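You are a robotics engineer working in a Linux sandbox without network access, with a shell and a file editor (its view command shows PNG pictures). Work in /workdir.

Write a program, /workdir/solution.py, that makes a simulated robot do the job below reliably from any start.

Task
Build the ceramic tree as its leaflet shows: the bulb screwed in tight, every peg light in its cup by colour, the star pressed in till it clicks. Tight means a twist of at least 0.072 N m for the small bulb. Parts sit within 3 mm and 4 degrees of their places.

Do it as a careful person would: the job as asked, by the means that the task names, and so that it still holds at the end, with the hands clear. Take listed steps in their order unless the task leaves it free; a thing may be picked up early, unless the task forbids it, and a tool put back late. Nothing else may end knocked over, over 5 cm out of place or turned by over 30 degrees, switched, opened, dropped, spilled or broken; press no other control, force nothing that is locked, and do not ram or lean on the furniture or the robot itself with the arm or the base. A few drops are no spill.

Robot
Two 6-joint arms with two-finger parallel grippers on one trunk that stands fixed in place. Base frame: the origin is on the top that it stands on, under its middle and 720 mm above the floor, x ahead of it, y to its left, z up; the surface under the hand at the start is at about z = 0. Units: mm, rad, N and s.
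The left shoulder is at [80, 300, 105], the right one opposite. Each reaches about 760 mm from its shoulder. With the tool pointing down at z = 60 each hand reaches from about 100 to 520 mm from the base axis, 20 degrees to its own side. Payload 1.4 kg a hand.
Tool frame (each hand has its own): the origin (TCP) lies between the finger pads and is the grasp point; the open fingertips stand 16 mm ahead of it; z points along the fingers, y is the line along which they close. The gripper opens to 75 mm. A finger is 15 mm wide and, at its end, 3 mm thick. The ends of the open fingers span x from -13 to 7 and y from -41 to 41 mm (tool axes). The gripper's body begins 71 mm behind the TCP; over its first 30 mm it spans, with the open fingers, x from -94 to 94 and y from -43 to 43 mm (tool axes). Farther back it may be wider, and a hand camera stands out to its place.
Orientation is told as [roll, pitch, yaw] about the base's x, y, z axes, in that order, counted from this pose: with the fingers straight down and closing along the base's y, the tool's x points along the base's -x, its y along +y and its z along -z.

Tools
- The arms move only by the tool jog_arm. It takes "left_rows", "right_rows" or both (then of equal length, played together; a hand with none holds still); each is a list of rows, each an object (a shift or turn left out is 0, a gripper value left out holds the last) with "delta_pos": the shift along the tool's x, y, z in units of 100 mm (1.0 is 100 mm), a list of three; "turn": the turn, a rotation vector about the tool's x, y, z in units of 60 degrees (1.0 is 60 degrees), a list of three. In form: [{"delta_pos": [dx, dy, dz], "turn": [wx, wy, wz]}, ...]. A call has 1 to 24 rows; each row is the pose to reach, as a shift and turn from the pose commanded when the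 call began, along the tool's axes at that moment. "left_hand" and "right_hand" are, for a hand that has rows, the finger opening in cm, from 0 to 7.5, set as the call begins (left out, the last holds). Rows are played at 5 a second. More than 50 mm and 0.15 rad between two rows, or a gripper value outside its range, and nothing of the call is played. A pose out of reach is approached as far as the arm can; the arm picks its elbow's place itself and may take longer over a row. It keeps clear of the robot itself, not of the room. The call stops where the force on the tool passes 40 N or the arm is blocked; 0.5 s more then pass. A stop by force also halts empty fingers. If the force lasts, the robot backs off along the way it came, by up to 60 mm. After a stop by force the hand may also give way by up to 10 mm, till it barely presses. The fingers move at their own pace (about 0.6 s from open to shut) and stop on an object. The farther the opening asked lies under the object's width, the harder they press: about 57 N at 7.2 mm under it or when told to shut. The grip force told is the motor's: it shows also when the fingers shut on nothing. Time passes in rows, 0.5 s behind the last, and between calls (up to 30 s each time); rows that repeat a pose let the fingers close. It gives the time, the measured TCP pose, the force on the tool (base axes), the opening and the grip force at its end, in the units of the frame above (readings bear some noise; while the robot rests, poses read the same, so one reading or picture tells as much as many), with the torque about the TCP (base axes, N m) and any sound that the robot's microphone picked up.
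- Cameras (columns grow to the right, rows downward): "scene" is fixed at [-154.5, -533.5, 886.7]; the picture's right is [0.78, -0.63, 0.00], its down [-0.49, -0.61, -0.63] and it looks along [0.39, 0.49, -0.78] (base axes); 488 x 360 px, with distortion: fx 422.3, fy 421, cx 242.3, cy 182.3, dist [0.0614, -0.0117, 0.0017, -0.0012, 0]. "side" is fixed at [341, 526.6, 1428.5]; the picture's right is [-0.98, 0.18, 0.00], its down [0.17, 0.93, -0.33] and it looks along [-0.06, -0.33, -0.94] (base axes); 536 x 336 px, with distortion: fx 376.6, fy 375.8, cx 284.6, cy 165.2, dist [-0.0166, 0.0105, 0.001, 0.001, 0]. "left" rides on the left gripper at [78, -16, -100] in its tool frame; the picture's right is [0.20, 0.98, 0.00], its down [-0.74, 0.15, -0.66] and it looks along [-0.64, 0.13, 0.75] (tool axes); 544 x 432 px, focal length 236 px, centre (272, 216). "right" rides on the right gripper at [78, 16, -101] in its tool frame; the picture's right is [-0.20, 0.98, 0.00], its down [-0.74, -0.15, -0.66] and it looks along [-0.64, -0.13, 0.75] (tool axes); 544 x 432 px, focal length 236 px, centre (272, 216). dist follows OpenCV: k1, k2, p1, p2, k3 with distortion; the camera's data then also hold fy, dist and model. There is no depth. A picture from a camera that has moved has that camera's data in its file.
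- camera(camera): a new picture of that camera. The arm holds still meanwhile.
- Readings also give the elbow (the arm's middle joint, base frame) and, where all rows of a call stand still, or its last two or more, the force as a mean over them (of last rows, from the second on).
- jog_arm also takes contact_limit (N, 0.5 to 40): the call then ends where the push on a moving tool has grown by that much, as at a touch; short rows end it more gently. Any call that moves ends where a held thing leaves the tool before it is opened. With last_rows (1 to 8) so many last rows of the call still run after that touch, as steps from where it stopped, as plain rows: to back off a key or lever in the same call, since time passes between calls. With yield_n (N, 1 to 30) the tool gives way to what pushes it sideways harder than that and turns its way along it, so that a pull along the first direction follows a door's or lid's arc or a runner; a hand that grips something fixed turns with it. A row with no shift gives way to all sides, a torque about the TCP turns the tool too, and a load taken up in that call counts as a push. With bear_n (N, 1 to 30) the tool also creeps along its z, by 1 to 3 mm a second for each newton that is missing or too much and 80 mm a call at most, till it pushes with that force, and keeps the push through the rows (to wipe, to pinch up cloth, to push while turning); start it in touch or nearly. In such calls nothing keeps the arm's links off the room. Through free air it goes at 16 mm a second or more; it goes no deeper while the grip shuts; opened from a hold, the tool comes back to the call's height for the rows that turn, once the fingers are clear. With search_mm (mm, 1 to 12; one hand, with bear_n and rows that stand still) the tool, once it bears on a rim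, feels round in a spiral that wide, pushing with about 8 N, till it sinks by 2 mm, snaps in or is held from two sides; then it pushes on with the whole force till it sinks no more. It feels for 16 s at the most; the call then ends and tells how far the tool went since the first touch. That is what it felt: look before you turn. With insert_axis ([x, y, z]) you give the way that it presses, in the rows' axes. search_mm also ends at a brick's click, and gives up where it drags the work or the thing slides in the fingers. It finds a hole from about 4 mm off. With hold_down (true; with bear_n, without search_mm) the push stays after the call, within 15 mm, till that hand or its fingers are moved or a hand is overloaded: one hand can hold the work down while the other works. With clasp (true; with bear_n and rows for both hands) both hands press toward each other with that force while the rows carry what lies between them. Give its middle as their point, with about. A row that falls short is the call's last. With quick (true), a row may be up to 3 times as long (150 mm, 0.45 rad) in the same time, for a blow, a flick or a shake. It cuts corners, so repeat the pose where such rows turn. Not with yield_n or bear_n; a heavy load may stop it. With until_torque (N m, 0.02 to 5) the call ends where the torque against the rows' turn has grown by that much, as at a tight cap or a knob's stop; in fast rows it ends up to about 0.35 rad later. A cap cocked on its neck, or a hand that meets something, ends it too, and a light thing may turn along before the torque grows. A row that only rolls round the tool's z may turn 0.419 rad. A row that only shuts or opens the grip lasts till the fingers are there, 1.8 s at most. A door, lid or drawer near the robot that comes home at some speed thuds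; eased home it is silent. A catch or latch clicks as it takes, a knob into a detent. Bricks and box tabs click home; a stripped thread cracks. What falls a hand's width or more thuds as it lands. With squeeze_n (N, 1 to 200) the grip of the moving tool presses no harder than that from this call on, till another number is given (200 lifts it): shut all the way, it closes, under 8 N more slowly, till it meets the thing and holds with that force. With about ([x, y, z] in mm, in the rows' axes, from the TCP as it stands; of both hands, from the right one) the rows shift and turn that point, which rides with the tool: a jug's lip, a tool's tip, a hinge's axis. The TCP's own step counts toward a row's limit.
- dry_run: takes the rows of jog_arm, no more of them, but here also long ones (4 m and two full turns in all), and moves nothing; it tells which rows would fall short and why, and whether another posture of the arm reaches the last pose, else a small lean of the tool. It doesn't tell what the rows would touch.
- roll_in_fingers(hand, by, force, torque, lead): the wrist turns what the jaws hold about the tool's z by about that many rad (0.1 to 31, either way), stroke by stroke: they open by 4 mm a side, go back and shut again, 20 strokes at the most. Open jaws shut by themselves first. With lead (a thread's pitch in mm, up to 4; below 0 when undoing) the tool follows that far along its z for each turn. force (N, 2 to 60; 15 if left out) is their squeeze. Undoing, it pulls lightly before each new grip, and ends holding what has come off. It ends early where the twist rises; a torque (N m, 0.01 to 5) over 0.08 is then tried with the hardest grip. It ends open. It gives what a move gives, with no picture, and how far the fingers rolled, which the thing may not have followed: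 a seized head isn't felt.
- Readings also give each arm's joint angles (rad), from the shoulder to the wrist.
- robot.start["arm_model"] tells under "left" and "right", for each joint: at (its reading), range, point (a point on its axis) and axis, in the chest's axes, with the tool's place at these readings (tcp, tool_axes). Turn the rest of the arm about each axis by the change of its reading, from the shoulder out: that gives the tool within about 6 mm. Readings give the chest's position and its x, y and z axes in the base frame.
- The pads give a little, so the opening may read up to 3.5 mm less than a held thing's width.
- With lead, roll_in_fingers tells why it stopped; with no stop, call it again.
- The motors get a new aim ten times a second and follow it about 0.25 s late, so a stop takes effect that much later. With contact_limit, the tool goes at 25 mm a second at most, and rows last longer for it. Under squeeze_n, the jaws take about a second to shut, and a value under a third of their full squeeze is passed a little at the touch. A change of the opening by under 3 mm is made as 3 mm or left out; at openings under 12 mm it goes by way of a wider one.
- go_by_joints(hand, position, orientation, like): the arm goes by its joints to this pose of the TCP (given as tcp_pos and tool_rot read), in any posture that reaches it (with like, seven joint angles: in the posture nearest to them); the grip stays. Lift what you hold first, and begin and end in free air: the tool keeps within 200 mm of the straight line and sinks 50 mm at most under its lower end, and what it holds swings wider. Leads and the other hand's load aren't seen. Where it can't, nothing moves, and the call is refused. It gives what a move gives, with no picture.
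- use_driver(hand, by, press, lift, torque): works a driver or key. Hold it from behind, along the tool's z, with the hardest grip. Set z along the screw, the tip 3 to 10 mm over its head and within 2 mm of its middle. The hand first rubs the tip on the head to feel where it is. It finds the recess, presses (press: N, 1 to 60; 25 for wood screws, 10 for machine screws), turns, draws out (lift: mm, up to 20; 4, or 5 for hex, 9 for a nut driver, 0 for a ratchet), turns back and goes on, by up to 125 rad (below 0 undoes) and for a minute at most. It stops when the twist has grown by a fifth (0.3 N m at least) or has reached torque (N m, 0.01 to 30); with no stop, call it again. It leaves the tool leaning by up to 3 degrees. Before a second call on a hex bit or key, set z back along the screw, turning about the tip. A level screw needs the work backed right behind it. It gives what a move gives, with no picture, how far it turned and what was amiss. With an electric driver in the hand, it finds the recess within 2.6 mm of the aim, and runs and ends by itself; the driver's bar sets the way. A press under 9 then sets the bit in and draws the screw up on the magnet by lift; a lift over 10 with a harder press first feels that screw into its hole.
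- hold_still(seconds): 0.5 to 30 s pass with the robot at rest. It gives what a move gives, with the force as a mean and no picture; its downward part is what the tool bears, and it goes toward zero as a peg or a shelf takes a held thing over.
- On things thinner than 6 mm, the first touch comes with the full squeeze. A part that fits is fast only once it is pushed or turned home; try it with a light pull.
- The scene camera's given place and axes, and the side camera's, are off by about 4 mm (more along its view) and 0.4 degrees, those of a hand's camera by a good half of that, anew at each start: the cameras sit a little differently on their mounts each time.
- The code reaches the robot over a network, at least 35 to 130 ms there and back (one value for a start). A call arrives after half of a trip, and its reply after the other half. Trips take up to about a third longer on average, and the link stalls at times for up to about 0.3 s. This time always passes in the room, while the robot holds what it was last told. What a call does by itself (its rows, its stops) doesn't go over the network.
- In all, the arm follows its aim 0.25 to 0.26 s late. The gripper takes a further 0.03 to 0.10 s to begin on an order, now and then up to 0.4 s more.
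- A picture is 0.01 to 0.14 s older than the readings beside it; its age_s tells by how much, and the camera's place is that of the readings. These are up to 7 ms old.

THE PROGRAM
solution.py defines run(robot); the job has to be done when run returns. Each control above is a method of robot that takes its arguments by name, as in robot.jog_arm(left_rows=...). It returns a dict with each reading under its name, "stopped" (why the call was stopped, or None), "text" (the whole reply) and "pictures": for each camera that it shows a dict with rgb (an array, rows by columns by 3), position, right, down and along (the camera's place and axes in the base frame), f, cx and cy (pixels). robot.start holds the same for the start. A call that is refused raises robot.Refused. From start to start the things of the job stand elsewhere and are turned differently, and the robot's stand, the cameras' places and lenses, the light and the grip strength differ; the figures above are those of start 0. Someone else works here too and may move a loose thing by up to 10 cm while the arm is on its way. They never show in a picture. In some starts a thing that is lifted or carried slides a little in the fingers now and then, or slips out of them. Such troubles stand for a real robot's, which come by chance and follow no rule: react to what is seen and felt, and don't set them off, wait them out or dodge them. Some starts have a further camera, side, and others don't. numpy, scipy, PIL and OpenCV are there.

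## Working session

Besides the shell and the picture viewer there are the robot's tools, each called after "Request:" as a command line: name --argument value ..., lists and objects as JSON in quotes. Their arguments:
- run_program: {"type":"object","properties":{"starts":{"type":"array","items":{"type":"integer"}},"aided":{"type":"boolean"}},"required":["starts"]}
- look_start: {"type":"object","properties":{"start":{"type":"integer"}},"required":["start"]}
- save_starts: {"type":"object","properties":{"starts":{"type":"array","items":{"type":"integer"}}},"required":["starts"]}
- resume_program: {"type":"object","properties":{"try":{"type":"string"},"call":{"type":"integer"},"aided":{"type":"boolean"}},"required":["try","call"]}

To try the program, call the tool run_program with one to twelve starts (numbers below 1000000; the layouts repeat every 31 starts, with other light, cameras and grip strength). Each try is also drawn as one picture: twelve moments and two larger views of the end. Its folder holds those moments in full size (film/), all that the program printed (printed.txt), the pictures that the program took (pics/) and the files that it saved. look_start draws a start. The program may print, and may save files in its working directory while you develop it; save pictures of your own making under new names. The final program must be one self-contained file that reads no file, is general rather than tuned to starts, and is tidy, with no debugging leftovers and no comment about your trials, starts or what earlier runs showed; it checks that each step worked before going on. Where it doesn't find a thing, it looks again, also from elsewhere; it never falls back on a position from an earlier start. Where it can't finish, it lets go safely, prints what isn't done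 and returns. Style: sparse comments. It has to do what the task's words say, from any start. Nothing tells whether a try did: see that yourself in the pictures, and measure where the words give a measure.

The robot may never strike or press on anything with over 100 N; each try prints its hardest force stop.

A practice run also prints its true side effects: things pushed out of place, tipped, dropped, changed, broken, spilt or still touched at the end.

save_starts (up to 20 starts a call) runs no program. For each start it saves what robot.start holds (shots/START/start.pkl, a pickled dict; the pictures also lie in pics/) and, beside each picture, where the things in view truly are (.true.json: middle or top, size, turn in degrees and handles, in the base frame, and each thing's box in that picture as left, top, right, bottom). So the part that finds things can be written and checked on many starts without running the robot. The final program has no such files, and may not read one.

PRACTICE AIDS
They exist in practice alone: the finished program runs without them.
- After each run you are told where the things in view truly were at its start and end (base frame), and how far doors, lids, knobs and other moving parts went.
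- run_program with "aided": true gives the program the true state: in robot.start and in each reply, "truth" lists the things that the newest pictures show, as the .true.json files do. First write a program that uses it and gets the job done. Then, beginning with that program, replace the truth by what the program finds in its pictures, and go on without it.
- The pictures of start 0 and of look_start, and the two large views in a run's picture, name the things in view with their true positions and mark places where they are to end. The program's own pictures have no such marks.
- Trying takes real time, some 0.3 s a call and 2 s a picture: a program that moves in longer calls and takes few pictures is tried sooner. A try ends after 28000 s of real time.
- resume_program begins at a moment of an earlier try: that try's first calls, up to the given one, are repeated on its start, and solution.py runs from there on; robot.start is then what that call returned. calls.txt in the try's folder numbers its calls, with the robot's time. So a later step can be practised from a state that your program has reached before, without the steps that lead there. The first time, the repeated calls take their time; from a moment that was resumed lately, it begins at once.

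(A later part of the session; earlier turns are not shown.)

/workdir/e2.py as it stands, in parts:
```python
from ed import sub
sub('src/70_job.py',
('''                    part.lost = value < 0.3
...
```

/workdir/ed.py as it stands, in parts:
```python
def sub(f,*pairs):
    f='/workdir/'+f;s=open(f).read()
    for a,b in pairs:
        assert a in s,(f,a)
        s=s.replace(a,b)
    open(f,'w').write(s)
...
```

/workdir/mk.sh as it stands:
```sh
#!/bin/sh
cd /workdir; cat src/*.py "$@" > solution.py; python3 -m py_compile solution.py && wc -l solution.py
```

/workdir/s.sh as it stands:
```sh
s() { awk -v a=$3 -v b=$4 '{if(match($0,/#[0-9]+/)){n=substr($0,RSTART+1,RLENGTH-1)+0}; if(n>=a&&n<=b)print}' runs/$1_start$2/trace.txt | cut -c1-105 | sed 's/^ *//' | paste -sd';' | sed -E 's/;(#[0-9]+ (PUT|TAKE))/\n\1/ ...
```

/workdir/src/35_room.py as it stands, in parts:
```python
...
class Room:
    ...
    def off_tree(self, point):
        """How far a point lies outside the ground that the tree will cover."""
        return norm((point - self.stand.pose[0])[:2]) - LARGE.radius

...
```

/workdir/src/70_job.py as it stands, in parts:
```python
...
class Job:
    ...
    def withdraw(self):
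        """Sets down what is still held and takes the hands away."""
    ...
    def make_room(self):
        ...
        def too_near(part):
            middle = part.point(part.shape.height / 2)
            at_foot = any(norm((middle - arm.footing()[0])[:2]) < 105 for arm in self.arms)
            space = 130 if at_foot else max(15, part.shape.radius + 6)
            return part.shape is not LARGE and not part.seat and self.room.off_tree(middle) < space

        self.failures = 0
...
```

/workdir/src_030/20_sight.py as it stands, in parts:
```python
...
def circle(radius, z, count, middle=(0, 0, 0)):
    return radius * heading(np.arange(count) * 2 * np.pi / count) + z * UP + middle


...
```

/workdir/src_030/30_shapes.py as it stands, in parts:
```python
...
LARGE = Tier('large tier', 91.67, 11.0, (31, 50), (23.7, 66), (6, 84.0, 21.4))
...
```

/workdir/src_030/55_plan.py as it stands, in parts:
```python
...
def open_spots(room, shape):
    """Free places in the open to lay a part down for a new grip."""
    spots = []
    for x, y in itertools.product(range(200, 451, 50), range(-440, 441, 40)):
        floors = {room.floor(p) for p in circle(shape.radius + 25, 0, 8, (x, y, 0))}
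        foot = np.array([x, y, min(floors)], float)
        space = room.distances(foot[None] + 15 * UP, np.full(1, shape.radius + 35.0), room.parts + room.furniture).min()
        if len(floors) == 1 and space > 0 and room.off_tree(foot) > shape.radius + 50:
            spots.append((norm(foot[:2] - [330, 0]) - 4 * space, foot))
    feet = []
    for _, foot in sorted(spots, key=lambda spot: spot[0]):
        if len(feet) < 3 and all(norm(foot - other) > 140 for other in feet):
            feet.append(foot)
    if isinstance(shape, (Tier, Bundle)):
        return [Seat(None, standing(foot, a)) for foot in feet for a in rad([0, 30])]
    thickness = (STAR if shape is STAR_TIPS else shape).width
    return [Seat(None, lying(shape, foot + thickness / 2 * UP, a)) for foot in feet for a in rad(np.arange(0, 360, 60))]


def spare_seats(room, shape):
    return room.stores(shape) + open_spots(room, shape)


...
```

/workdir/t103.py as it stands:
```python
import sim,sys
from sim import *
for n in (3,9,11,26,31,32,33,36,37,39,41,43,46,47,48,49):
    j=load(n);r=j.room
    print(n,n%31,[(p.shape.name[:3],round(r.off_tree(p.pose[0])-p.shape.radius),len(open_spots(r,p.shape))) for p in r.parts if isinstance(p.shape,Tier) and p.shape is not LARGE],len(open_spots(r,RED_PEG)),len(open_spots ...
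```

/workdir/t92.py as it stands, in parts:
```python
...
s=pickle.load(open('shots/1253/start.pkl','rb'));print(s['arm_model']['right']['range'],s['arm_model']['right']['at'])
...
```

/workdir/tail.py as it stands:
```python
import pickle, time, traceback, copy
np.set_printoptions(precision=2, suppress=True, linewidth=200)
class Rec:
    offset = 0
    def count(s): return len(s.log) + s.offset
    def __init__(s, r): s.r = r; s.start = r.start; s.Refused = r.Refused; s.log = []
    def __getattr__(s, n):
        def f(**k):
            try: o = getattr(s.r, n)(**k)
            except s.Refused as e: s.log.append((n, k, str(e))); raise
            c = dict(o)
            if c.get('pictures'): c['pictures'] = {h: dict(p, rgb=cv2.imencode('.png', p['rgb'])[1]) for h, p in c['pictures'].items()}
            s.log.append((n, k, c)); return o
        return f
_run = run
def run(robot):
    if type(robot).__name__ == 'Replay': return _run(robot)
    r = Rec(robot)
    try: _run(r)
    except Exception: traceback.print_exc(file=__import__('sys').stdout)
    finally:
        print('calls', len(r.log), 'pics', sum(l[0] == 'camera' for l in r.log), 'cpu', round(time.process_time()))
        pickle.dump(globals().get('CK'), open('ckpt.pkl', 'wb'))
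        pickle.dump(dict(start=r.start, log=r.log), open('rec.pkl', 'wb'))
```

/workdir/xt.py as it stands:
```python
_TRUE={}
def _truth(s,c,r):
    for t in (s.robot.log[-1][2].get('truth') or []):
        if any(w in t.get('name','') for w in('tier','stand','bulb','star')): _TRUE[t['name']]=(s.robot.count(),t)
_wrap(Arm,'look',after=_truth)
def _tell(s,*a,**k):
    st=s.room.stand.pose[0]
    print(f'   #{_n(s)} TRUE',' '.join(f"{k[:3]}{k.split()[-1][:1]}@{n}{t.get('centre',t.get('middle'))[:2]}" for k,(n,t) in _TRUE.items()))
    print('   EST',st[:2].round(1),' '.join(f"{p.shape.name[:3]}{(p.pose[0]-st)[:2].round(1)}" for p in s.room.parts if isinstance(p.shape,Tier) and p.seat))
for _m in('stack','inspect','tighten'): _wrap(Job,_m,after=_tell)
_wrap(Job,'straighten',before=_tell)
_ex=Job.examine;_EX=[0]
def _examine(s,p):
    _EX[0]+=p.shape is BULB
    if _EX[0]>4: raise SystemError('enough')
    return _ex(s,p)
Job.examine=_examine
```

```bash
cd /workdir && export OMP_NUM_THREADS=1 OPENBLAS_NUM_THREADS=1; python - <<'E'
from ed import *
sub('src/70_job.py',
('''            space = 130 if at_foot else max(15, part.shape.radius + 6)
            return part.shape is not LARGE and not part.seat and self.room.off_tree(middle) < space
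''','''            space = 130 if at_foot else 15 if isinstance(part.shape, Lamp) else max(25, part.shape.radius - 3)
            in_the_way = part.shape is not LARGE and not part.seat and self.room.off_tree(middle) < space
            return in_the_way and spare_seats(self.room, part.shape)
'''))
sub('src/55_plan.py',
('''    spots = []
    for x, y''','''    spots, extent = [], shape.radius + (18.0 if isinstance(shape, Tier) else 35.0)
    for x, y'''),
("circle(shape.radius + 25, 0, 8, (x, y, 0))","circle(extent - 10, 0, 8, (x, y, 0))"),
("np.full(1, shape.radius + 35.0)","np.full(1, extent)"))
E
python t103.py; (timeout 500 python sim.py 26 33 36 37 39 > o1.txt 2>&1 & timeout 500 python sim.py 41 43 46 47 48 49 > o2.txt 2>&1; wait); cat o1.txt o2.txt | cut -c1-700
```

```text
3 3 [('med', 172, 2), ('sma', 21, 2)] 18 18
9 9 [('med', 205, 2), ('sma', -1, 4)] 18 18
11 11 [('med', 231, 2), ('sma', 59, 2)] 18 18
26 26 [('med', 224, 0), ('sma', -15, 2)] 18 12
31 0 [('med', 205, 2), ('sma', 26, 4)] 18 18
32 1 [('med', 217, 2), ('sma', 3, 4)] 18 18
33 2 [('med', 260, 0), ('sma', 92, 6)] 18 18
36 5 [('med', 159, 0), ('sma', 45, 4)] 18 18
37 6 [('med', 211, 0), ('sma', 3, 6)] 18 18
39 8 [('med', 313, 4), ('sma', -26, 6)] 18 18
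41 10 [('med', 222, 2), ('sma', -8, 4)] 18 12
43 12 [('med', 146, 0), ('sma', 24, 6)] 18 18
46 15 [('med', 168, 2), ('sma', 34, 4)] 12 12
47 16 [('med', 177, 0), ('sma', 6, 4)] 18 18
48 17 [('med', 234, 0), ('sma', 23, 2)] 18 18
49 18 [('med', 185, 0), ('sma', 23, 4)] 18 18
26 ok 100s rbul7  >5   rsma1  >0RELAY lred2  >1RELAY llar2  >0 lred1  >1 lred2  >1 lred5  >10 ryel1  >1 ryel2  >1 ryel2  >1 rmed2  >0 lblu1  >1 lblu2  >1 lblu2  >1 rblu5  >9 lsma1  >0 lora2  >1 rora1  >3 rora4  >9 rsta2  >3
33 ok 56s rbul1  >0   lred1  >1RELAY llar2  >0 lred2  >1 lred2  >1 lred2  >1 ryel1  >1 ryel2  >2 lyel2  >1 rmed2  >1 rblu1  >1 lblu2  >1 lblu2  >2 lblu4  >2 lsma2  >0 rora2  >2 lora2  >4 lora4  >4 rsta6  >4
36 ok 133s rbul1  >0   lred1  >1RELAY llar2  >0 lred2  >1 lred2  >1 lred6  >2RELAY lred7  >2 ryel1  >1 ryel2  >1 ryel2  >2 rmed2  >0 lblu1  >1 lblu1  >1 rblu4  >14 FETCHblul(206,-202,6.1 T89 y-129) Rr350,-15.0 w33 c4 own30 rblu3  >2RELAY rblu5  >9 lsma2  >0 rora1  >1 lora2  >1 rora2  >4 rsta3  >3
37 ok 63s rbul12  >1   rred4  >2RELAY llar2  >0 lred2  >1 rred4  >2 lred5  >4 ryel1  >1 ryel1  >2 ryel2  >1 rmed2  >0 lblu1  >1 lblu2  >1 lblu2  >1 rblu2  >1 lsma1  >0 rora1  >1 lora2  >1 rora2  >4 rsta3  >3
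39 ok 72s rbul1  >0   lsma1  >0RELAY lred1  >1RELAY llar2  >0 lred1  >1 lred2  >1 lred2  >1 ryel2  >1 ryel2  >1 ryel5  >2RELAY ryel4  >3 rmed2  >0 lblu1  >1 lblu2  >1 rblu2  >1 lblu2  >2 lsma1  >0 lora2  >1 rora2  >2 rora4  >4 rsta6  >4
41 ok 93s FETCHbulb(323,-336,21.0 T92 y-58) Rr0,0.0 w49.5 c1 own78 rbul5  >8   lsma1  >0RELAY lred2  >1RELAY llar2  >0 lred1  >1 lred2  >1 lred2  >1 ryel2  >1 lyel3  >1 ryel13yell(191,-401,6.8 T90 y179)  >2 rmed4  >3 rblu1  >1 lblu2  >1 lblu2  >1 lblu2  >1 lsma1  >0 lora2  >1 lora2  >3 rora3  >4 rsta11  >7
43 ok 57s rbul11  >0RELAY lbul2  >3   llar2  >0 lred2  >1 lred2  >1 lred4  >4 ryel1  >1 ryel2  >1 lyel2  >1 rmed2  >0 lblu1  >2 rblu2  >1 lblu2  >1 lblu4  >2 lsma2  >0 lora2  >1 rora2  >1 rora4  >4 rsta3  >2
46 ok 64s rbul11  >3   llar2  >0 lred2  >1 lred2  >1 lred9  >2 ryel1  >1 ryel2  >1 ryel2  >2 rmed2  >0 lblu1  >1 rblu2  >1 lblu2  >1 lblu2  >1 lsma1  >0 lora2  >1 rora3  >1 rora2  >4 rsta3  >1
47 ok 90s rbul5  >1RELAY rbul2  >4   lred1  >1RELAY FETCHblul(122,241,5.9 T90 y-168) Rl0,15.0 w33 c15 own-2 llar2  >0 lred1  >1 lred2  >1 lred2  >1 ryel1  >1 lyel1  >1 ryel1  >2 rmed2  >0 lblu2  >1 rblu2  >1 lblu2  >1 lblu4  >2 lsma2  >0 lora1  >1 rora1  >1 rora3  >4 rsta3  >1
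48 ok 131s rbul1  >0   FETCHredl(127,258,6.1 T91 y180) Rl0,15.0 w62 c17 own-4 llar2  >0 lred1  >1 lred1  >1 lred8  >3 ryel2  >1 ryel2  >2 lyel8  >1RELAY lyel6  >10 rmed2  >0 lblu1  >1 lblu2  >1 rblu2  >1 lblu3  >2 lsma2  >0 lora1  >1 rora1  >1 rora3  >3RELAY rora5  >8RELAY lora2  >4 rsta3  >3
```

```bash
cd /workdir && cat > xu.py <<'E'
def _stop(s,*a):
    s.withdraw();raise SystemError('enough')
Job.stack=_stop
E
./mk.sh xd.py xk.py xt.py xu.py tail.py
```

```text
2185 solution.py
```

Request:
run_program --starts '[1268,1269,1272,26,41,37,43,46]' --aided true

```text
start 1268: the program ran to its end; ended at 387 s after 177 calls; force stops 0; side effects: none; picture: runs/036_start1268/film.png
truly, at the start (base frame, mm): large tree tier middle [437.0, 394.0, 43.0], turned 31.0 degrees; red peg light middle [270.0, 415.0, 29.0], turned -90.0 degrees; yellow peg light middle [227.0, -231.0, 27.0], turned -112.0 degrees; red peg light middle [270.0, 295.0, 29.0], turned -90.0 degrees; yellow peg light middle [330.0, -502.0, 17.0], turned -13.0 degrees; medium tree tier middle [430.0, -219.0, 41.0], turned 171.0 degrees; blue peg light middle [270.0, 375.0, 29.0], turned -90.0 degrees; blue peg light middle [250.0, -193.0, 27.0], turned -178.0 degrees; blue peg light middle [244.0, 246.0, 27.0], turned 29.0 degrees; blue peg light middle [353.0, -340.0, 27.0], turned 126.0 degrees; small tree tier middle [449.0, 0.0, 40.0], turned -7.0 degrees; orange peg light middle [270.0, 335.0, 29.0], turned -90.0 degrees; orange peg light middle [304.0, -317.0, 27.0], turned 130.0 degrees; orange peg light middle [305.0, -411.0, 27.0], turned -72.0 degrees; small bulb middle [374.0, -466.0, 21.0], turned -84.0 degrees; yellow star middle [435.0, -410.0,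 43.0], turned -90.0 degrees
truly, at the end (base frame, mm): large tree tier middle [437.0, 394.0, 43.0], turned 31.0 degrees; red peg light middle [270.0, 415.0, 29.0], turned -90.0 degrees; yellow peg light middle [227.0, -231.0, 27.0], turned -112.0 degrees; red peg light middle [270.0, 295.0, 29.0], turned -90.0 degrees; yellow peg light middle [275.0, -375.0, 29.0], turned -90.0 degrees; red peg light middle [217.0, 190.0, 27.0], turned 56.0 degrees; yellow peg light middle [330.0, -502.0, 17.0], turned -13.0 degrees; medium tree tier middle [430.0, -219.0, 41.0], turned 171.0 degrees; blue peg light middle [270.0, 375.0, 29.0], turned -90.0 degrees; blue peg light middle [250.0, -193.0, 27.0], turned -178.0 degrees; blue peg light middle [244.0, 246.0, 27.0], turned 29.0 degrees; blue peg light middle [353.0, -340.0, 27.0], turned 126.0 degrees; small tree tier middle [449.0, 0.0, 40.0], turned -7.0 degrees; orange peg light middle [270.0, 335.0, 29.0], turned -90.0 degrees; orange peg light middle [304.0, -317.0, 27.0], turned 130.0 degrees; orange peg light middle [305.0, -411.0, 27.0], turned -72.0 degrees
Traceback (most recent call last):
  File "solution.py", line 2180, in run
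    try: _run(r)
         ~~~~^^^
  File "solution.py", line 2042, in run
    job.build()
    ~~~~~~~~~^^
  File "solution.py", line 2028, in build
    self.insist(self.stack, shape, seat)
    ~~~~~~~~~~~^^^^^^^^^^^^^^^^^^^^^^^^^
  File "solution.py", line 2015, in insist
    return step(*details)
  File "solution.py", line 2160, in _stop
    s.withdraw();raise SystemError('enough')
                 ^^^^^^^^^^^^^^^^^^^^^^^^^^^
SystemError: enough
calls 177 pics 35 cpu 45

start 1269: the program ran to its end; ended at 487 s after 232 calls; force stops 0; side effects: none; picture: runs/036_start1269/film.png
truly, at the start (base frame, mm): large tree tier middle [456.0, 396.0, 43.0], turned 47.0 degrees; red peg light middle [219.0, 505.0, 6.0], turned -158.0 degrees; yellow peg light middle [252.0, -245.0, 27.0], turned 145.0 degrees; yellow peg light middle [294.0, -364.0, 27.0], turned -32.0 degrees; red peg light middle [231.0, 229.0, 27.0], turned -10.0 degrees; yellow peg light middle [364.0, -499.0, 17.0], turned -64.0 degrees; medium tree tier middle [388.0, -232.0, 41.0], turned -22.0 degrees; blue peg light middle [290.0, 378.0, 27.0], turned -85.0 degrees; blue peg light middle [275.0, -335.0, 29.0], turned -90.0 degrees; small tree tier middle [425.0, 66.0, 43.0], turned 148.0 degrees; orange peg light middle [308.0, 328.0, 16.0], turned 93.0 degrees; orange peg light middle [275.0, -295.0, 29.0], turned -90.0 degrees; orange peg light middle [315.0, -402.0, 27.0], turned 146.0 degrees; small bulb middle [402.0, -435.0, 21.0], turned 55.0 degrees; yellow star middle [435.0, -410.0, 43.0], turned -90.0 degrees; tree work board middle [355.0, 245.0, 11.0], turned -90.0 degrees
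truly, at the end (base frame, mm): large tree tier middle [456.0, 396.0, 43.0], turned 47.0 degrees; red peg light middle [219.0, 505.0, 6.0], turned -158.0 degrees; yellow peg light middle [252.0, -245.0, 27.0], turned 145.0 degrees; red peg light middle [270.0, 295.0, 29.0], turned -90.0 degrees; yellow peg light middle [294.0, -364.0, 27.0], turned -32.0 degrees; red peg light middle [231.0, 229.0, 27.0], turned -10.0 degrees; yellow peg light middle [364.0, -499.0, 17.0], turned -64.0 degrees; medium tree tier middle [388.0, -232.0, 41.0], turned -22.0 degrees; blue peg light middle [262.0, -196.0, 27.0], turned 133.0 degrees; blue peg light middle [275.0, -335.0, 29.0], turned -90.0 degrees; small tree tier middle [204.0, -119.0, 33.0], turned 121.0 degrees; orange peg light middle [308.0, 328.0, 16.0], turned 93.0 degrees; orange peg light middle [275.0, -295.0, 29.0], turned -90.0 degrees; orange peg light middle [315.0, -402.0, 27.0], turned 146.0 degrees; small bulb middle [295.0, 87.0, 68.0], turned 163.0 degrees; yellow star middle [435.0, -410.0, 43.0], turned -90.0 degrees
#52 FETCH bulb(398,-438,21 T95)
Traceback (most recent call last):
  File "solution.py", line 2180, in run
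    try: _run(r)
         ~~~~^^^
  File "solution.py", line 2042, in run
    job.build()
    ~~~~~~~~~^^
  File "solution.py", line 2028, in build
    self.insist(self.stack, shape, seat)
    ~~~~~~~~~~~^^^^^^^^^^^^^^^^^^^^^^^^^
  File "solution.py", line 2015, in insist
    return step(*details)
  File "solution.py", line 2160, in _stop
    s.withdraw();raise SystemError('enough')
                 ^^^^^^^^^^^^^^^^^^^^^^^^^^^
SystemError: enough
calls 232 pics 44 cpu 56

start 1272: the program ran to its end; ended at 374 s after 175 calls; force stops 0; side effects: none; picture: runs/036_start1272/film.png
truly, at the start (base frame, mm): large tree tier middle [459.0, 421.0, 43.0], turned 97.0 degrees; red peg light middle [281.0, 483.0, 17.0], turned -2.0 degrees; yellow peg light middle [304.0, -241.0, 27.0], turned 114.0 degrees; red peg light middle [270.0, 295.0, 29.0], turned -90.0 degrees; yellow peg light middle [321.0, -358.0, 27.0], turned -56.0 degrees; yellow peg light middle [236.0, -431.0, 27.0], turned -81.0 degrees; medium tree tier middle [432.0, -275.0, 41.0], turned 165.0 degrees; blue peg light middle [270.0, 375.0, 29.0], turned -90.0 degrees; blue peg light middle [251.0, -223.0, 27.0], turned -171.0 degrees; blue peg light middle [335.0, 254.0, 27.0], turned 30.0 degrees; blue peg light middle [275.0, -335.0, 29.0], turned -90.0 degrees; small tree tier middle [441.0, 66.0, 43.0], turned 66.0 degrees; orange peg light middle [270.0, 335.0, 29.0], turned -90.0 degrees; orange peg light middle [275.0, -295.0, 29.0], turned -90.0 degrees; orange peg light middle [309.0, -403.0, 27.0], turned -145.0 degrees; small bulb middle [355.0, -410.0, 37.0], turned -90.0 degrees
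truly, at the end (base frame, mm): large tree tier middle [459.0, 421.0, 43.0], turned 96.0 degrees; red peg light middle [281.0, 483.0, 17.0], turned -2.0 degrees; yellow peg light middle [304.0, -241.0, 27.0], turned 114.0 degrees; red peg light middle [270.0, 295.0, 29.0], turned -90.0 degrees; yellow peg light middle [321.0, -358.0, 27.0], turned -56.0 degrees; red peg light middle [230.0, 213.0, 27.0], turned 79.0 degrees; yellow peg light middle [236.0, -431.0, 27.0], turned -81.0 degrees; medium tree tier middle [432.0, -275.0, 41.0], turned 165.0 degrees; blue peg light middle [270.0, 375.0, 29.0], turned -90.0 degrees; blue peg light middle [251.0, -223.0, 27.0], turned -171.0 degrees; blue peg light middle [335.0, 254.0, 27.0], turned 30.0 degrees; blue peg light middle [275.0, -335.0, 29.0], turned -90.0 degrees; small tree tier middle [441.0, 66.0, 43.0], turned 66.0 degrees; orange peg light middle [270.0, 335.0, 29.0], turned -90.0 degrees; orange peg light middle [275.0, -295.0, 29.0], turned -90.0 degrees; orange peg light middle [309.0, -403.0, 27.0], turned -145.0 degrees
Traceback (most recent call last):
  File "solution.py", line 2180, in run
    try: _run(r)
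         ~~~~^^^
  File "solution.py", line 2042, in run
    job.build()
    ~~~~~~~~~^^
  File "solution.py", line 2028, in build
    self.insist(self.stack, shape, seat)
    ~~~~~~~~~~~^^^^^^^^^^^^^^^^^^^^^^^^^
  File "solution.py", line 2015, in insist
    return step(*details)
  File "solution.py", line 2160, in _stop
    s.withdraw();raise SystemError('enough')
                 ^^^^^^^^^^^^^^^^^^^^^^^^^^^
SystemError: enough
calls 175 pics 37 cpu 36

start 26: the program ran to its end; ended at 488 s after 233 calls; force stops 0; side effects: none; picture: runs/036_start26/film.png
truly, at the start (base frame, mm): large tree tier middle [384.0, 405.0, 43.0], turned 162.0 degrees; red peg light middle [239.0, 444.0, 27.0], turned -93.0 degrees; yellow peg light middle [197.0, -237.0, 27.0], turned -22.0 degrees; red peg light middle [257.0, 306.0, 16.0], turned -89.0 degrees; yellow peg light middle [243.0, -356.0, 27.0], turned 64.0 degrees; yellow peg light middle [308.0, -501.0, 17.0], turned -37.0 degrees; medium tree tier middle [396.0, -277.0, 41.0], turned 173.0 degrees; blue peg light middle [220.0, 375.0, 29.0], turned -90.0 degrees; blue peg light middle [225.0, -215.0, 29.0], turned -90.0 degrees; blue peg light middle [268.0, -325.0, 16.0], turned 100.0 degrees; small tree tier middle [370.0, 53.0, 43.0], turned 84.0 degrees; orange peg light middle [220.0, 335.0, 29.0], turned -90.0 degrees; orange peg light middle [264.0, -293.0, 16.0], turned 87.0 degrees; orange peg light middle [255.0, -418.0, 27.0], turned 45.0 degrees; small bulb middle [352.0, -392.0, 21.0], turned -91.0 degrees; yellow star middle [385.0, -410.0, 43.0], turned -90.0 degrees
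truly, at the end (base frame, mm): large tree tier middle [384.0, 405.0, 43.0], turned 162.0 degrees; red peg light middle [239.0, 444.0, 27.0], turned -93.0 degrees; yellow peg light middle [197.0, -237.0, 27.0], turned -22.0 degrees; red peg light middle [257.0, 306.0, 16.0], turned -89.0 degrees; yellow peg light middle [243.0, -356.0, 27.0], turned 64.0 degrees; red peg light middle [220.0, 215.0, 29.0], turned 32.0 degrees; yellow peg light middle [308.0, -501.0, 17.0], turned -37.0 degrees; medium tree tier middle [396.0, -277.0, 41.0], turned 173.0 degrees; blue peg light middle [220.0, 375.0, 29.0], turned -90.0 degrees; blue peg light middle [225.0, -215.0, 29.0], turned -90.0 degrees; blue peg light middle [181.0, 234.0, 27.0], turned -12.0 degrees; blue peg light middle [268.0, -325.0, 16.0], turned 100.0 degrees; small tree tier middle [313.0, -116.0, 33.0], turned 31.0 degrees; orange peg light middle [220.0, 335.0, 29.0], turned -90.0 degrees; orange peg light middle [264.0, -293.0, 16.0], turned 87.0 degrees; orange peg light middle [255.0, -418.0, 27.0], turned 45.0 degrees
Traceback (most recent call last):
  File "solution.py", line 2180, in run
    try: _run(r)
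         ~~~~^^^
  File "solution.py", line 2042, in run
    job.build()
    ~~~~~~~~~^^
  File "solution.py", line 2028, in build
    self.insist(self.stack, shape, seat)
    ~~~~~~~~~~~^^^^^^^^^^^^^^^^^^^^^^^^^
  File "solution.py", line 2015, in insist
    return step(*details)
  File "solution.py", line 2160, in _stop
    s.withdraw();raise SystemError('enough')
                 ^^^^^^^^^^^^^^^^^^^^^^^^^^^
SystemError: enough
calls 233 pics 46 cpu 59

start 41: the program ran to its end; ended at 684 s after 379 calls; force stops 0; side effects: none; picture: runs/036_start41/film.png
truly, at the start (base frame, mm): large tree tier middle [424.0, 386.0, 43.0], turned 84.0 degrees; yellow peg light middle [272.0, -294.0, 29.0], turned -90.0 degrees; yellow peg light middle [187.0, -401.0, 6.0], turned 90.0 degrees; medium tree tier middle [407.0, -189.0, 41.0], turned -78.0 degrees; blue peg light middle [296.0, -267.0, 27.0], turned -15.0 degrees; small tree tier middle [347.0, 61.0, 33.0], turned -102.0 degrees; orange peg light middle [235.0, -349.0, 27.0], turned 77.0 degrees; small bulb middle [319.0, -335.0, 21.0], turned 24.0 degrees; yellow star middle [432.0, -329.0, 43.0], turned -90.0 degrees; tree parts board middle [372.0, -259.0, 13.0], turned -90.0 degrees; tree work board middle [355.0, 345.0, 11.0], turned -90.0 degrees; tree stand middle [295.0, 187.0, 33.0], turned -90.0 degrees; tree leaflet middle [640.0, 110.0, 133.0], turned -90.0 degrees
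truly, at the end (base frame, mm): large tree tier middle [424.0, 386.0, 43.0], turned 84.0 degrees; red peg light middle [310.0, 519.0, 27.0], turned -113.0 degrees; red peg light middle [270.0, 395.0, 29.0], turned -90.0 degrees; yellow peg light middle [272.0, -294.0, 29.0], turned -90.0 degrees; red peg light middle [269.0, 315.0, 29.0], turned 138.0 degrees; yellow peg light middle [187.0, -401.0, 6.0], turned 90.0 degrees; medium tree tier middle [407.0, -189.0, 41.0], turned -78.0 degrees; blue peg light middle [270.0, 475.0, 29.0], turned -90.0 degrees; blue peg light middle [188.0, 310.0, 17.0], turned 66.0 degrees; blue peg light middle [296.0, -267.0, 27.0], turned -15.0 degrees; small tree tier middle [196.0, -1.0, 33.0], turned -120.0 degrees; orange peg light middle [270.0, 435.0, 29.0], turned -90.0 degrees; orange peg light middle [235.0, -349.0, 27.0], turned 77.0 degrees; small bulb middle [294.0, 186.0, 68.0], turned 145.0 degrees; yellow star middle [432.0, -329.0, 43.0], turned -90.0 degrees; tree work board middle [355.0, 345.0, 11.0], turned -90.0 degrees
#52 FETCH bulb(323,-336,21 T92)
#66 TROUBLE the right arm stopped: stopped in row 2 (right hand): the held 
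#141 TROUBLE the bulb does not sit right [0.6 0.2 7.1|-0.8 2.1 -0.0] 0.01
#141 SEARCH bulb
Traceback (most recent call last):
  File "solution.py", line 2180, in run
    try: _run(r)
         ~~~~^^^
  File "solution.py", line 2042, in run
    job.build()
    ~~~~~~~~~^^
  File "solution.py", line 2028, in build
    self.insist(self.stack, shape, seat)
    ~~~~~~~~~~~^^^^^^^^^^^^^^^^^^^^^^^^^
  File "solution.py", line 2015, in insist
    return step(*details)
  File "solution.py", line 2160, in _stop
    s.withdraw();raise SystemError('enough')
                 ^^^^^^^^^^^^^^^^^^^^^^^^^^^
SystemError: enough
calls 379 pics 60 cpu 72

start 37: the program ran to its end; ended at 475 s after 212 calls; force stops 0; side effects: none; picture: runs/036_start37/film.png
truly, at the start (base frame, mm): large tree tier middle [458.0, 423.0, 43.0], turned 163.0 degrees; red peg light middle [297.0, 508.0, 6.0], turned -135.0 degrees; yellow peg light middle [318.0, -239.0, 27.0], turned 148.0 degrees; red peg light middle [270.0, 295.0, 29.0], turned -90.0 degrees; red peg light middle [278.0, 178.0, 16.0], turned -1.0 degrees; yellow peg light middle [372.0, -481.0, 27.0], turned -70.0 degrees; medium tree tier middle [447.0, -263.0, 41.0], turned 83.0 degrees; blue peg light middle [270.0, 375.0, 29.0], turned -90.0 degrees; blue peg light middle [275.0, -335.0, 29.0], turned -90.0 degrees; small tree tier middle [432.0, 32.0, 43.0], turned 23.0 degrees; orange peg light middle [270.0, 335.0, 29.0], turned -90.0 degrees; orange peg light middle [341.0, -319.0, 27.0], turned 148.0 degrees; orange peg light middle [303.0, -401.0, 27.0], turned -80.0 degrees; small bulb middle [398.0, -434.0, 21.0], turned 174.0 degrees; yellow star middle [435.0, -410.0, 43.0], turned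 -90.0 degrees; tree work board middle [355.0, 245.0, 11.0], turned -90.0 degrees
truly, at the end (base frame, mm): large tree tier middle [458.0, 423.0, 43.0], turned 163.0 degrees; red peg light middle [297.0, 508.0, 6.0], turned -135.0 degrees; yellow peg light middle [318.0, -239.0, 27.0], turned 148.0 degrees; red peg light middle [270.0, 295.0, 29.0], turned -90.0 degrees; yellow peg light middle [275.0, -375.0, 29.0], turned -90.0 degrees; red peg light middle [205.0, -78.0, 6.0], turned -31.0 degrees; yellow peg light middle [372.0, -481.0, 27.0], turned -70.0 degrees; medium tree tier middle [447.0, -263.0, 41.0], turned 83.0 degrees; blue peg light middle [270.0, 375.0, 29.0], turned -90.0 degrees; blue peg light middle [238.0, 231.0, 27.0], turned -161.0 degrees; blue peg light middle [275.0, -335.0, 29.0], turned -90.0 degrees; small tree tier middle [432.0, 32.0, 43.0], turned 23.0 degrees; orange peg light middle [270.0, 335.0, 29.0], turned -90.0 degrees; orange peg light middle [341.0, -319.0, 27.0], turned 148.0 degrees; orange peg light middle [303.0, -401.0, 27.0], turned -80.0 degrees; small bulb middle [295.0, 87.0, 68.0], turned -74.0 degrees
Traceback (most recent call last):
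  File "solution.py", line 2180, in run
    try: _run(r)
         ~~~~^^^
  File "solution.py", line 2042, in run
    job.build()
    ~~~~~~~~~^^
  File "solution.py", line 2028, in build
    self.insist(self.stack, shape, seat)
    ~~~~~~~~~~~^^^^^^^^^^^^^^^^^^^^^^^^^
  File "solution.py", line 2015, in insist
    return step(*details)
  File "solution.py", line 2160, in _stop
    s.withdraw();raise SystemError('enough')
                 ^^^^^^^^^^^^^^^^^^^^^^^^^^^
SystemError: enough
calls 212 pics 42 cpu 53

start 43: the program ran to its end; ended at 415 s after 189 calls; force stops 0; side effects: none; picture: runs/036_start43/film.png
truly, at the start (base frame, mm): large tree tier middle [457.0, 425.0, 43.0], turned 99.0 degrees; red peg light middle [270.0, 415.0, 29.0], turned -90.0 degrees; yellow peg light middle [216.0, -202.0, 17.0], turned 97.0 degrees; red peg light middle [270.0, 295.0, 29.0], turned -90.0 degrees; red peg light middle [156.0, 86.0, 6.0], turned 43.0 degrees; yellow peg light middle [232.0, -431.0, 27.0], turned 173.0 degrees; medium tree tier middle [385.0, -217.0, 41.0], turned 171.0 degrees; blue peg light middle [270.0, 375.0, 29.0], turned -90.0 degrees; blue peg light middle [289.0, -145.0, 6.0], turned 179.0 degrees; blue peg light middle [275.0, -335.0, 29.0], turned -90.0 degrees; small tree tier middle [459.0, 46.0, 43.0], turned 71.0 degrees; orange peg light middle [270.0, 335.0, 29.0], turned -90.0 degrees; small bulb middle [323.0, -409.0, 21.0], turned -26.0 degrees; yellow star middle [435.0, -410.0, 43.0], turned -90.0 degrees; tree work board middle [355.0, 245.0, 11.0], turned -90.0 degrees; tree parts board middle [375.0, -340.0, 13.0], turned -90.0 degrees
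truly, at the end (base frame, mm): large tree tier middle [457.0, 425.0, 43.0], turned 99.0 degrees; red peg light middle [270.0, 415.0, 29.0], turned -90.0 degrees; yellow peg light middle [216.0, -202.0, 17.0], turned 97.0 degrees; red peg light middle [270.0, 295.0, 29.0], turned -90.0 degrees; yellow peg light middle [275.0, -375.0, 29.0], turned -90.0 degrees; red peg light middle [156.0, 86.0, 6.0], turned 43.0 degrees; yellow peg light middle [232.0, -431.0, 27.0], turned 173.0 degrees; medium tree tier middle [385.0, -217.0, 41.0], turned 171.0 degrees; blue peg light middle [270.0, 375.0, 29.0], turned -90.0 degrees; blue peg light middle [289.0, -145.0, 6.0], turned 179.0 degrees; blue peg light middle [219.0, 231.0, 27.0], turned -2.0 degrees; blue peg light middle [275.0, -335.0, 29.0], turned -90.0 degrees; small tree tier middle [459.0, 46.0, 43.0], turned 71.0 degrees; orange peg light middle [270.0, 335.0, 29.0], turned -90.0 degrees; orange peg light middle [275.0, -295.0, 29.0], turned -90.0 degrees; orange peg light middle [275.0, -415.0, 29.0], turned -90.0 degrees
#52 FETCH bulb(318,-414,21 T95)
Traceback (most recent call last):
  File "solution.py", line 2180, in run
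    try: _run(r)
         ~~~~^^^
  File "solution.py", line 2042, in run
    job.build()
    ~~~~~~~~~^^
  File "solution.py", line 2028, in build
    self.insist(self.stack, shape, seat)
    ~~~~~~~~~~~^^^^^^^^^^^^^^^^^^^^^^^^^
  File "solution.py", line 2015, in insist
    return step(*details)
  File "solution.py", line 2160, in _stop
    s.withdraw();raise SystemError('enough')
                 ^^^^^^^^^^^^^^^^^^^^^^^^^^^
SystemError: enough
calls 189 pics 39 cpu 53

start 46: the program ran to its end; ended at 401 s after 180 calls; force stops 0; side effects: none; picture: runs/036_start46/film.png
truly, at the start (base frame, mm): large tree tier middle [410.0, 350.0, 43.0], turned -78.0 degrees; yellow peg light middle [275.0, -255.0, 29.0], turned -90.0 degrees; red peg light middle [270.0, 295.0, 29.0], turned -90.0 degrees; yellow peg light middle [275.0, -375.0, 29.0], turned -90.0 degrees; red peg light middle [181.0, 125.0, 6.0], turned 89.0 degrees; yellow peg light middle [212.0, -504.0, 17.0], turned 167.0 degrees; medium tree tier middle [407.0, -232.0, 41.0], turned 54.0 degrees; blue peg light middle [275.0, -215.0, 29.0], turned -90.0 degrees; blue peg light middle [210.0, 259.0, 27.0], turned -49.0 degrees; blue peg light middle [275.0, -335.0, 29.0], turned -90.0 degrees; small tree tier middle [460.0, 155.0, 43.0], turned -78.0 degrees; orange peg light middle [270.0, 335.0, 29.0], turned -90.0 degrees; orange peg light middle [275.0, -295.0, 29.0], turned -90.0 degrees; orange peg light middle [213.0, -413.0, 17.0], turned -158.0 degrees; small bulb middle [304.0, -385.0, 21.0], turned 155.0 degrees; yellow star middle [435.0, -410.0, 43.0], turned -90.0 degrees
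truly, at the end (base frame, mm): large tree tier middle [410.0, 350.0, 43.0], turned -78.0 degrees; red peg light middle [270.0, 415.0, 29.0], turned -90.0 degrees; yellow peg light middle [275.0, -255.0, 29.0], turned -90.0 degrees; red peg light middle [270.0, 295.0, 29.0], turned -90.0 degrees; yellow peg light middle [275.0, -375.0, 29.0], turned -90.0 degrees; red peg light middle [181.0, 125.0, 6.0], turned 89.0 degrees; yellow peg light middle [212.0, -504.0, 17.0], turned 167.0 degrees; medium tree tier middle [407.0, -232.0, 41.0], turned 54.0 degrees; blue peg light middle [270.0, 375.0, 29.0], turned -90.0 degrees; blue peg light middle [275.0, -215.0, 29.0], turned -90.0 degrees; blue peg light middle [210.0, 259.0, 27.0], turned -49.0 degrees; blue peg light middle [275.0, -335.0, 29.0], turned -90.0 degrees; small tree tier middle [460.0, 155.0, 43.0], turned -78.0 degrees; orange peg light middle [270.0, 335.0, 29.0], turned -90.0 degrees; orange peg light middle [275.0, -295.0, 29.0], turned -90.0 degrees; orange peg light middle [213.0, -413.0, 17.0], turned -158.0 degrees
Traceback (most recent call last):
  File "solution.py", line 2180, in run
    try: _run(r)
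         ~~~~^^^
  File "solution.py", line 2042, in run
    job.build()
    ~~~~~~~~~^^
  File "solution.py", line 2028, in build
    self.insist(self.stack, shape, seat)
    ~~~~~~~~~~~^^^^^^^^^^^^^^^^^^^^^^^^^
  File "solution.py", line 2015, in insist
    return step(*details)
  File "solution.py", line 2160, in _stop
    s.withdraw();raise SystemError('enough')
                 ^^^^^^^^^^^^^^^^^^^^^^^^^^^
SystemError: enough
calls 180 pics 36 cpu 44
```

```bash
cd /workdir && cp final_030.py solution.py; . ./s.sh; for n in 1268 1269 1272 26 41 37 43 46; do echo "== $n"; grep -v -E '^survey|screw' runs/036_start$n/trace.txt | awk '/TAKE .* (bul)|FETCH|PUT|dip|up$|IN |down|TROUBLE|check/' | cut -c1-90 | sed 's/^ *//' | paste -sd';' | sed -E 's/;(#[0-9]+ (TAKE|FETCH))/\n\1/g' | cut -c1-1100; done
```

```text
== 1268
#52 TAKE right bulb(362,-469,21 T92) az 90 tilt 60.0;#63 PUT right [284.  85.  51.] built;dip0 [-0.4 -0.3 -3.8] [-0.1  0.6  2.5];dip2.5 [-0.1  0.7  2.5];dip4.5 [ 0.1 -0.   2.7];up;dip0 [-0.7 -0.  -4.2] [-1.1  0.7  1.9];dip2.5 [0.9 1.4 3.4];IN [0.  0.  1.3];#92 down [0.7 0.8 -2.2|0.4 -0.5 -0.8];#95 check [0.9 -0.1 2.8|0.4 0.0 -0.4] 0.86
== 1269
#52 FETCH bulb(398,-438,21 T95)
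#75 TAKE left bulb(200,-81,11 T94) az 90 tilt 67.5;#87 PUT left [294.  85.  51.] built;dip0 [-0.3  0.5 -3.7] [-0.3  0.1  1.2];dip2.5 [-0.5 -0.7  2.4];dip4.5 [-0.8 -1.1  2.3];up;dip0 [-0.4  0.8 -3.6] [-0.6 -1.1  2.3];dip2.5 [-0.4 -1.5  5.2];IN [0.  0.  1.7];#115 down [-0.0 -1.1 -1.9|-0.9 -1.0 -0.0];#118 check [-0.7 -0.1 2.8|-0.0 -0.4 0.8] 0.87;#212 PUT left [ 200. -120.    0.] relay;#227 down [-0.1 -0.2 -0.7|-0.6 -0.7 -0.3]
== 1272
#52 TAKE right bulb(343,-413,37 S) az 0 tilt -15.0;#60 PUT right [283.  85.  51.] built;dip0 [ 0.4 -0.1 -3.3] [1.9 1.6 2.8];dip2.5 [1.6 2.1 3.6];dip4.5 [2.  1.8 3.7];up;dip0 [-0.2 -0.1 -4.8] [-0.2  0.6  2.9];dip2.5 [0.1 0.9 4.8];IN [0.  0.  0.3];#94 down [0.7 0.3 -0.3|1.6 0.1 0.0];#97 check [-0.6 -0.6 1.7|0.4 -0.3 -0.5] 0.9
== 26
#52 TAKE right bulb(338,-395,21 T90) az 90 tilt 60.0;#61 PUT right [234.  85.  51.] built;dip0 [-0.1 -0.  -4.4] [0.3 0.3 2. ];dip2.5 [0.7 0.1 2.1];dip4.5 [ 1.9 -0.5  2.3];up;dip0 [-0.1 -0.4 -3.6] [0.6 0.4 4. ];IN [0.  0.  1.7];#87 down [-0.8 0.9 -1.4|0.3 0.1 -0.3];#90 check [0.9 -0.6 3.3|0.5 -0.4 -0.8] 0.88;#197 PUT right [ 300. -120.    0.] relay;#204 down [0.4 -0.2 0.1|0.6 -0.8 -0.1];#218 PUT left [209. 213.  12.] relay;dip0 [-1.4  1.2 -3.5] [ 1.7 -0.4  3.3];dip2.5 [ 1.8 -1.   6.7];IN [0. 0. 0.];#229 down [0.4 -0.2 -0.2|-0.6 -1.1 0.2];#232 check [0.1 0.1 -0.6|1.0 -0.5 0.1] 0.91
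== 41
#52 FETCH bulb(323,-336,21 T92);#66 TROUBLE the right arm stopped: stopped in row 2 (right hand): the held thing left the ;#67 PUT right [221. -40.  11.] relay;#74 down [0.1 1.4 -1.2|-0.5 -0.3 0.4]
#82 TAKE left bulb(247,-43,10 T92) az 80 tilt 67.5;#101 PUT left [300. 187.  51.] built;dip0 [ 1.   1.8 -3.6] [2.1 0.6 1.3];dip2.5 [1.8 0.6 1.1];dip4.5 [1.8 0.8 1. ];up;dip0 [ 0.   1.8 -4.2] [0.7 0.4 3. ];IN [0. 0. 3.];#138 down [0.9 0.3 -5.2|-0.9 -0.2 0.2];#141 TROUBLE the bulb does not sit right [0.6 0.2 7.1|-0.8 2.1 -0.0] 0.01
#148 TAKE left bulb(450,190,20 T86) az 90 tilt 67.5;#160 PUT left [300. 187.  51.] built;dip0 [-0.1  0.4 -0.9] [0.7 1.  1.6];dip2.5 [0.6 1.8 1.5];dip4.5 [0.2 2.3 1.7];up;dip0 [-0.7 -1.  -3.1] [0.5 0.3 2.6];dip2.5 [0.3 1.  3.1];IN [0.  0.  2.3];#193 down [0.2 0.3 -2.2|-0.0 -0.6 1.5];#196 check [-0.0 -0.1 -0.0|1.0 -0.1 0.2] 0.81;#326 PUT left [200.   0.   0.] relay;#342 down [0.2 -0.3 -1.1|-1.1 0.1 0.5];#357 PUT left [275. 315.  12.] relay;dip0 [-1.  -0.7 -4. ] [ 1.5 -0.5  2.3];dip2.5 [ 1.8 -0.4  3.8];dip4.5 [ 1.9 -0.6  5.7];IN [0. 0. 0.];#375 down [1.2 -0.5 0.1|0.1 -0.8 -0.1];#378 check [-0.5 0.3 -0.6|-0.4 -0.7 0.2] 0.91
== 37
#52 TAKE right bulb(400,-430,21 T92) az 80 tilt 60.0;#68 PUT right [289.  90.  51.] built;dip0 [-0.7 -0.4 -4.8] [-0.5  0.3  2.1];dip2.5 [ 0.4 -0.1  3.1];dip4.5 [ 1.4 -0.8  2.9];up;dip0 [-0.5 -0.5 -3.3] [ 0.4 -0.1  2.6];dip2.5 [0.2 0.1 5.7];IN [0.  0.  1.1];#90 down [-0.4 0.2 -0.4|0.0 -1.3 -0.3];#93 check [0.3 -0.2 1.9|0.2 0.2 0.0] 0.87;#200 PUT right [209. -64.   6.] relay;#208 down [-0.6 -0.5 0.0|0.9 -0.5 -0.0]
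== 43
#52 FETCH bulb(318,-414,21 T95)
#76 TAKE right bulb(196,-87,12 T95) az 90 tilt 67.5;#87 PUT right [297.  84.  51.] built;dip0 [-0.3 -0.5 -3.6] [ 0.2 -0.4  1.5];dip2.5 [ 0.4 -0.4  3.7];dip4.5 [ 0.8 -1.2  3.8];up;dip0 [-2.3 -1.3 -1.4] [-1.8 -1.   2.2];dip2.5 [-1.5 -1.2  2.6];dip4.5 [-0.7 -1.4  3.2];IN [0.  0.  0.2];#112 down [-0.0 -0.3 -0.7|-0.4 -1.2 0.1];#115 check [-0.2 0.2 0.7|0.4 0.8 -0.4] 0.86
== 46
#52 TAKE right bulb(288,-386,21 T93) az 110 tilt 67.5;#60 PUT right [282.  87.  51.] built;dip0 [-0.5 -0.4 -4.1] [0.4 0.1 2.4];dip2.5 [ 0.7 -0.1  2.6];dip4.5 [ 1.  -1.   2.4];up;dip0 [-0.4 -0.2 -1.9] [ 0.2 -0.5 -0.1];dip2.5 [0.4 0.2 4. ];IN [0.  0.  1.6];#87 down [-0.4 0.9 -1.1|-0.2 -0.8 0.5];#90 check [0.4 -0.4 1.8|-0.2 0.7 -0.7] 0.85
```

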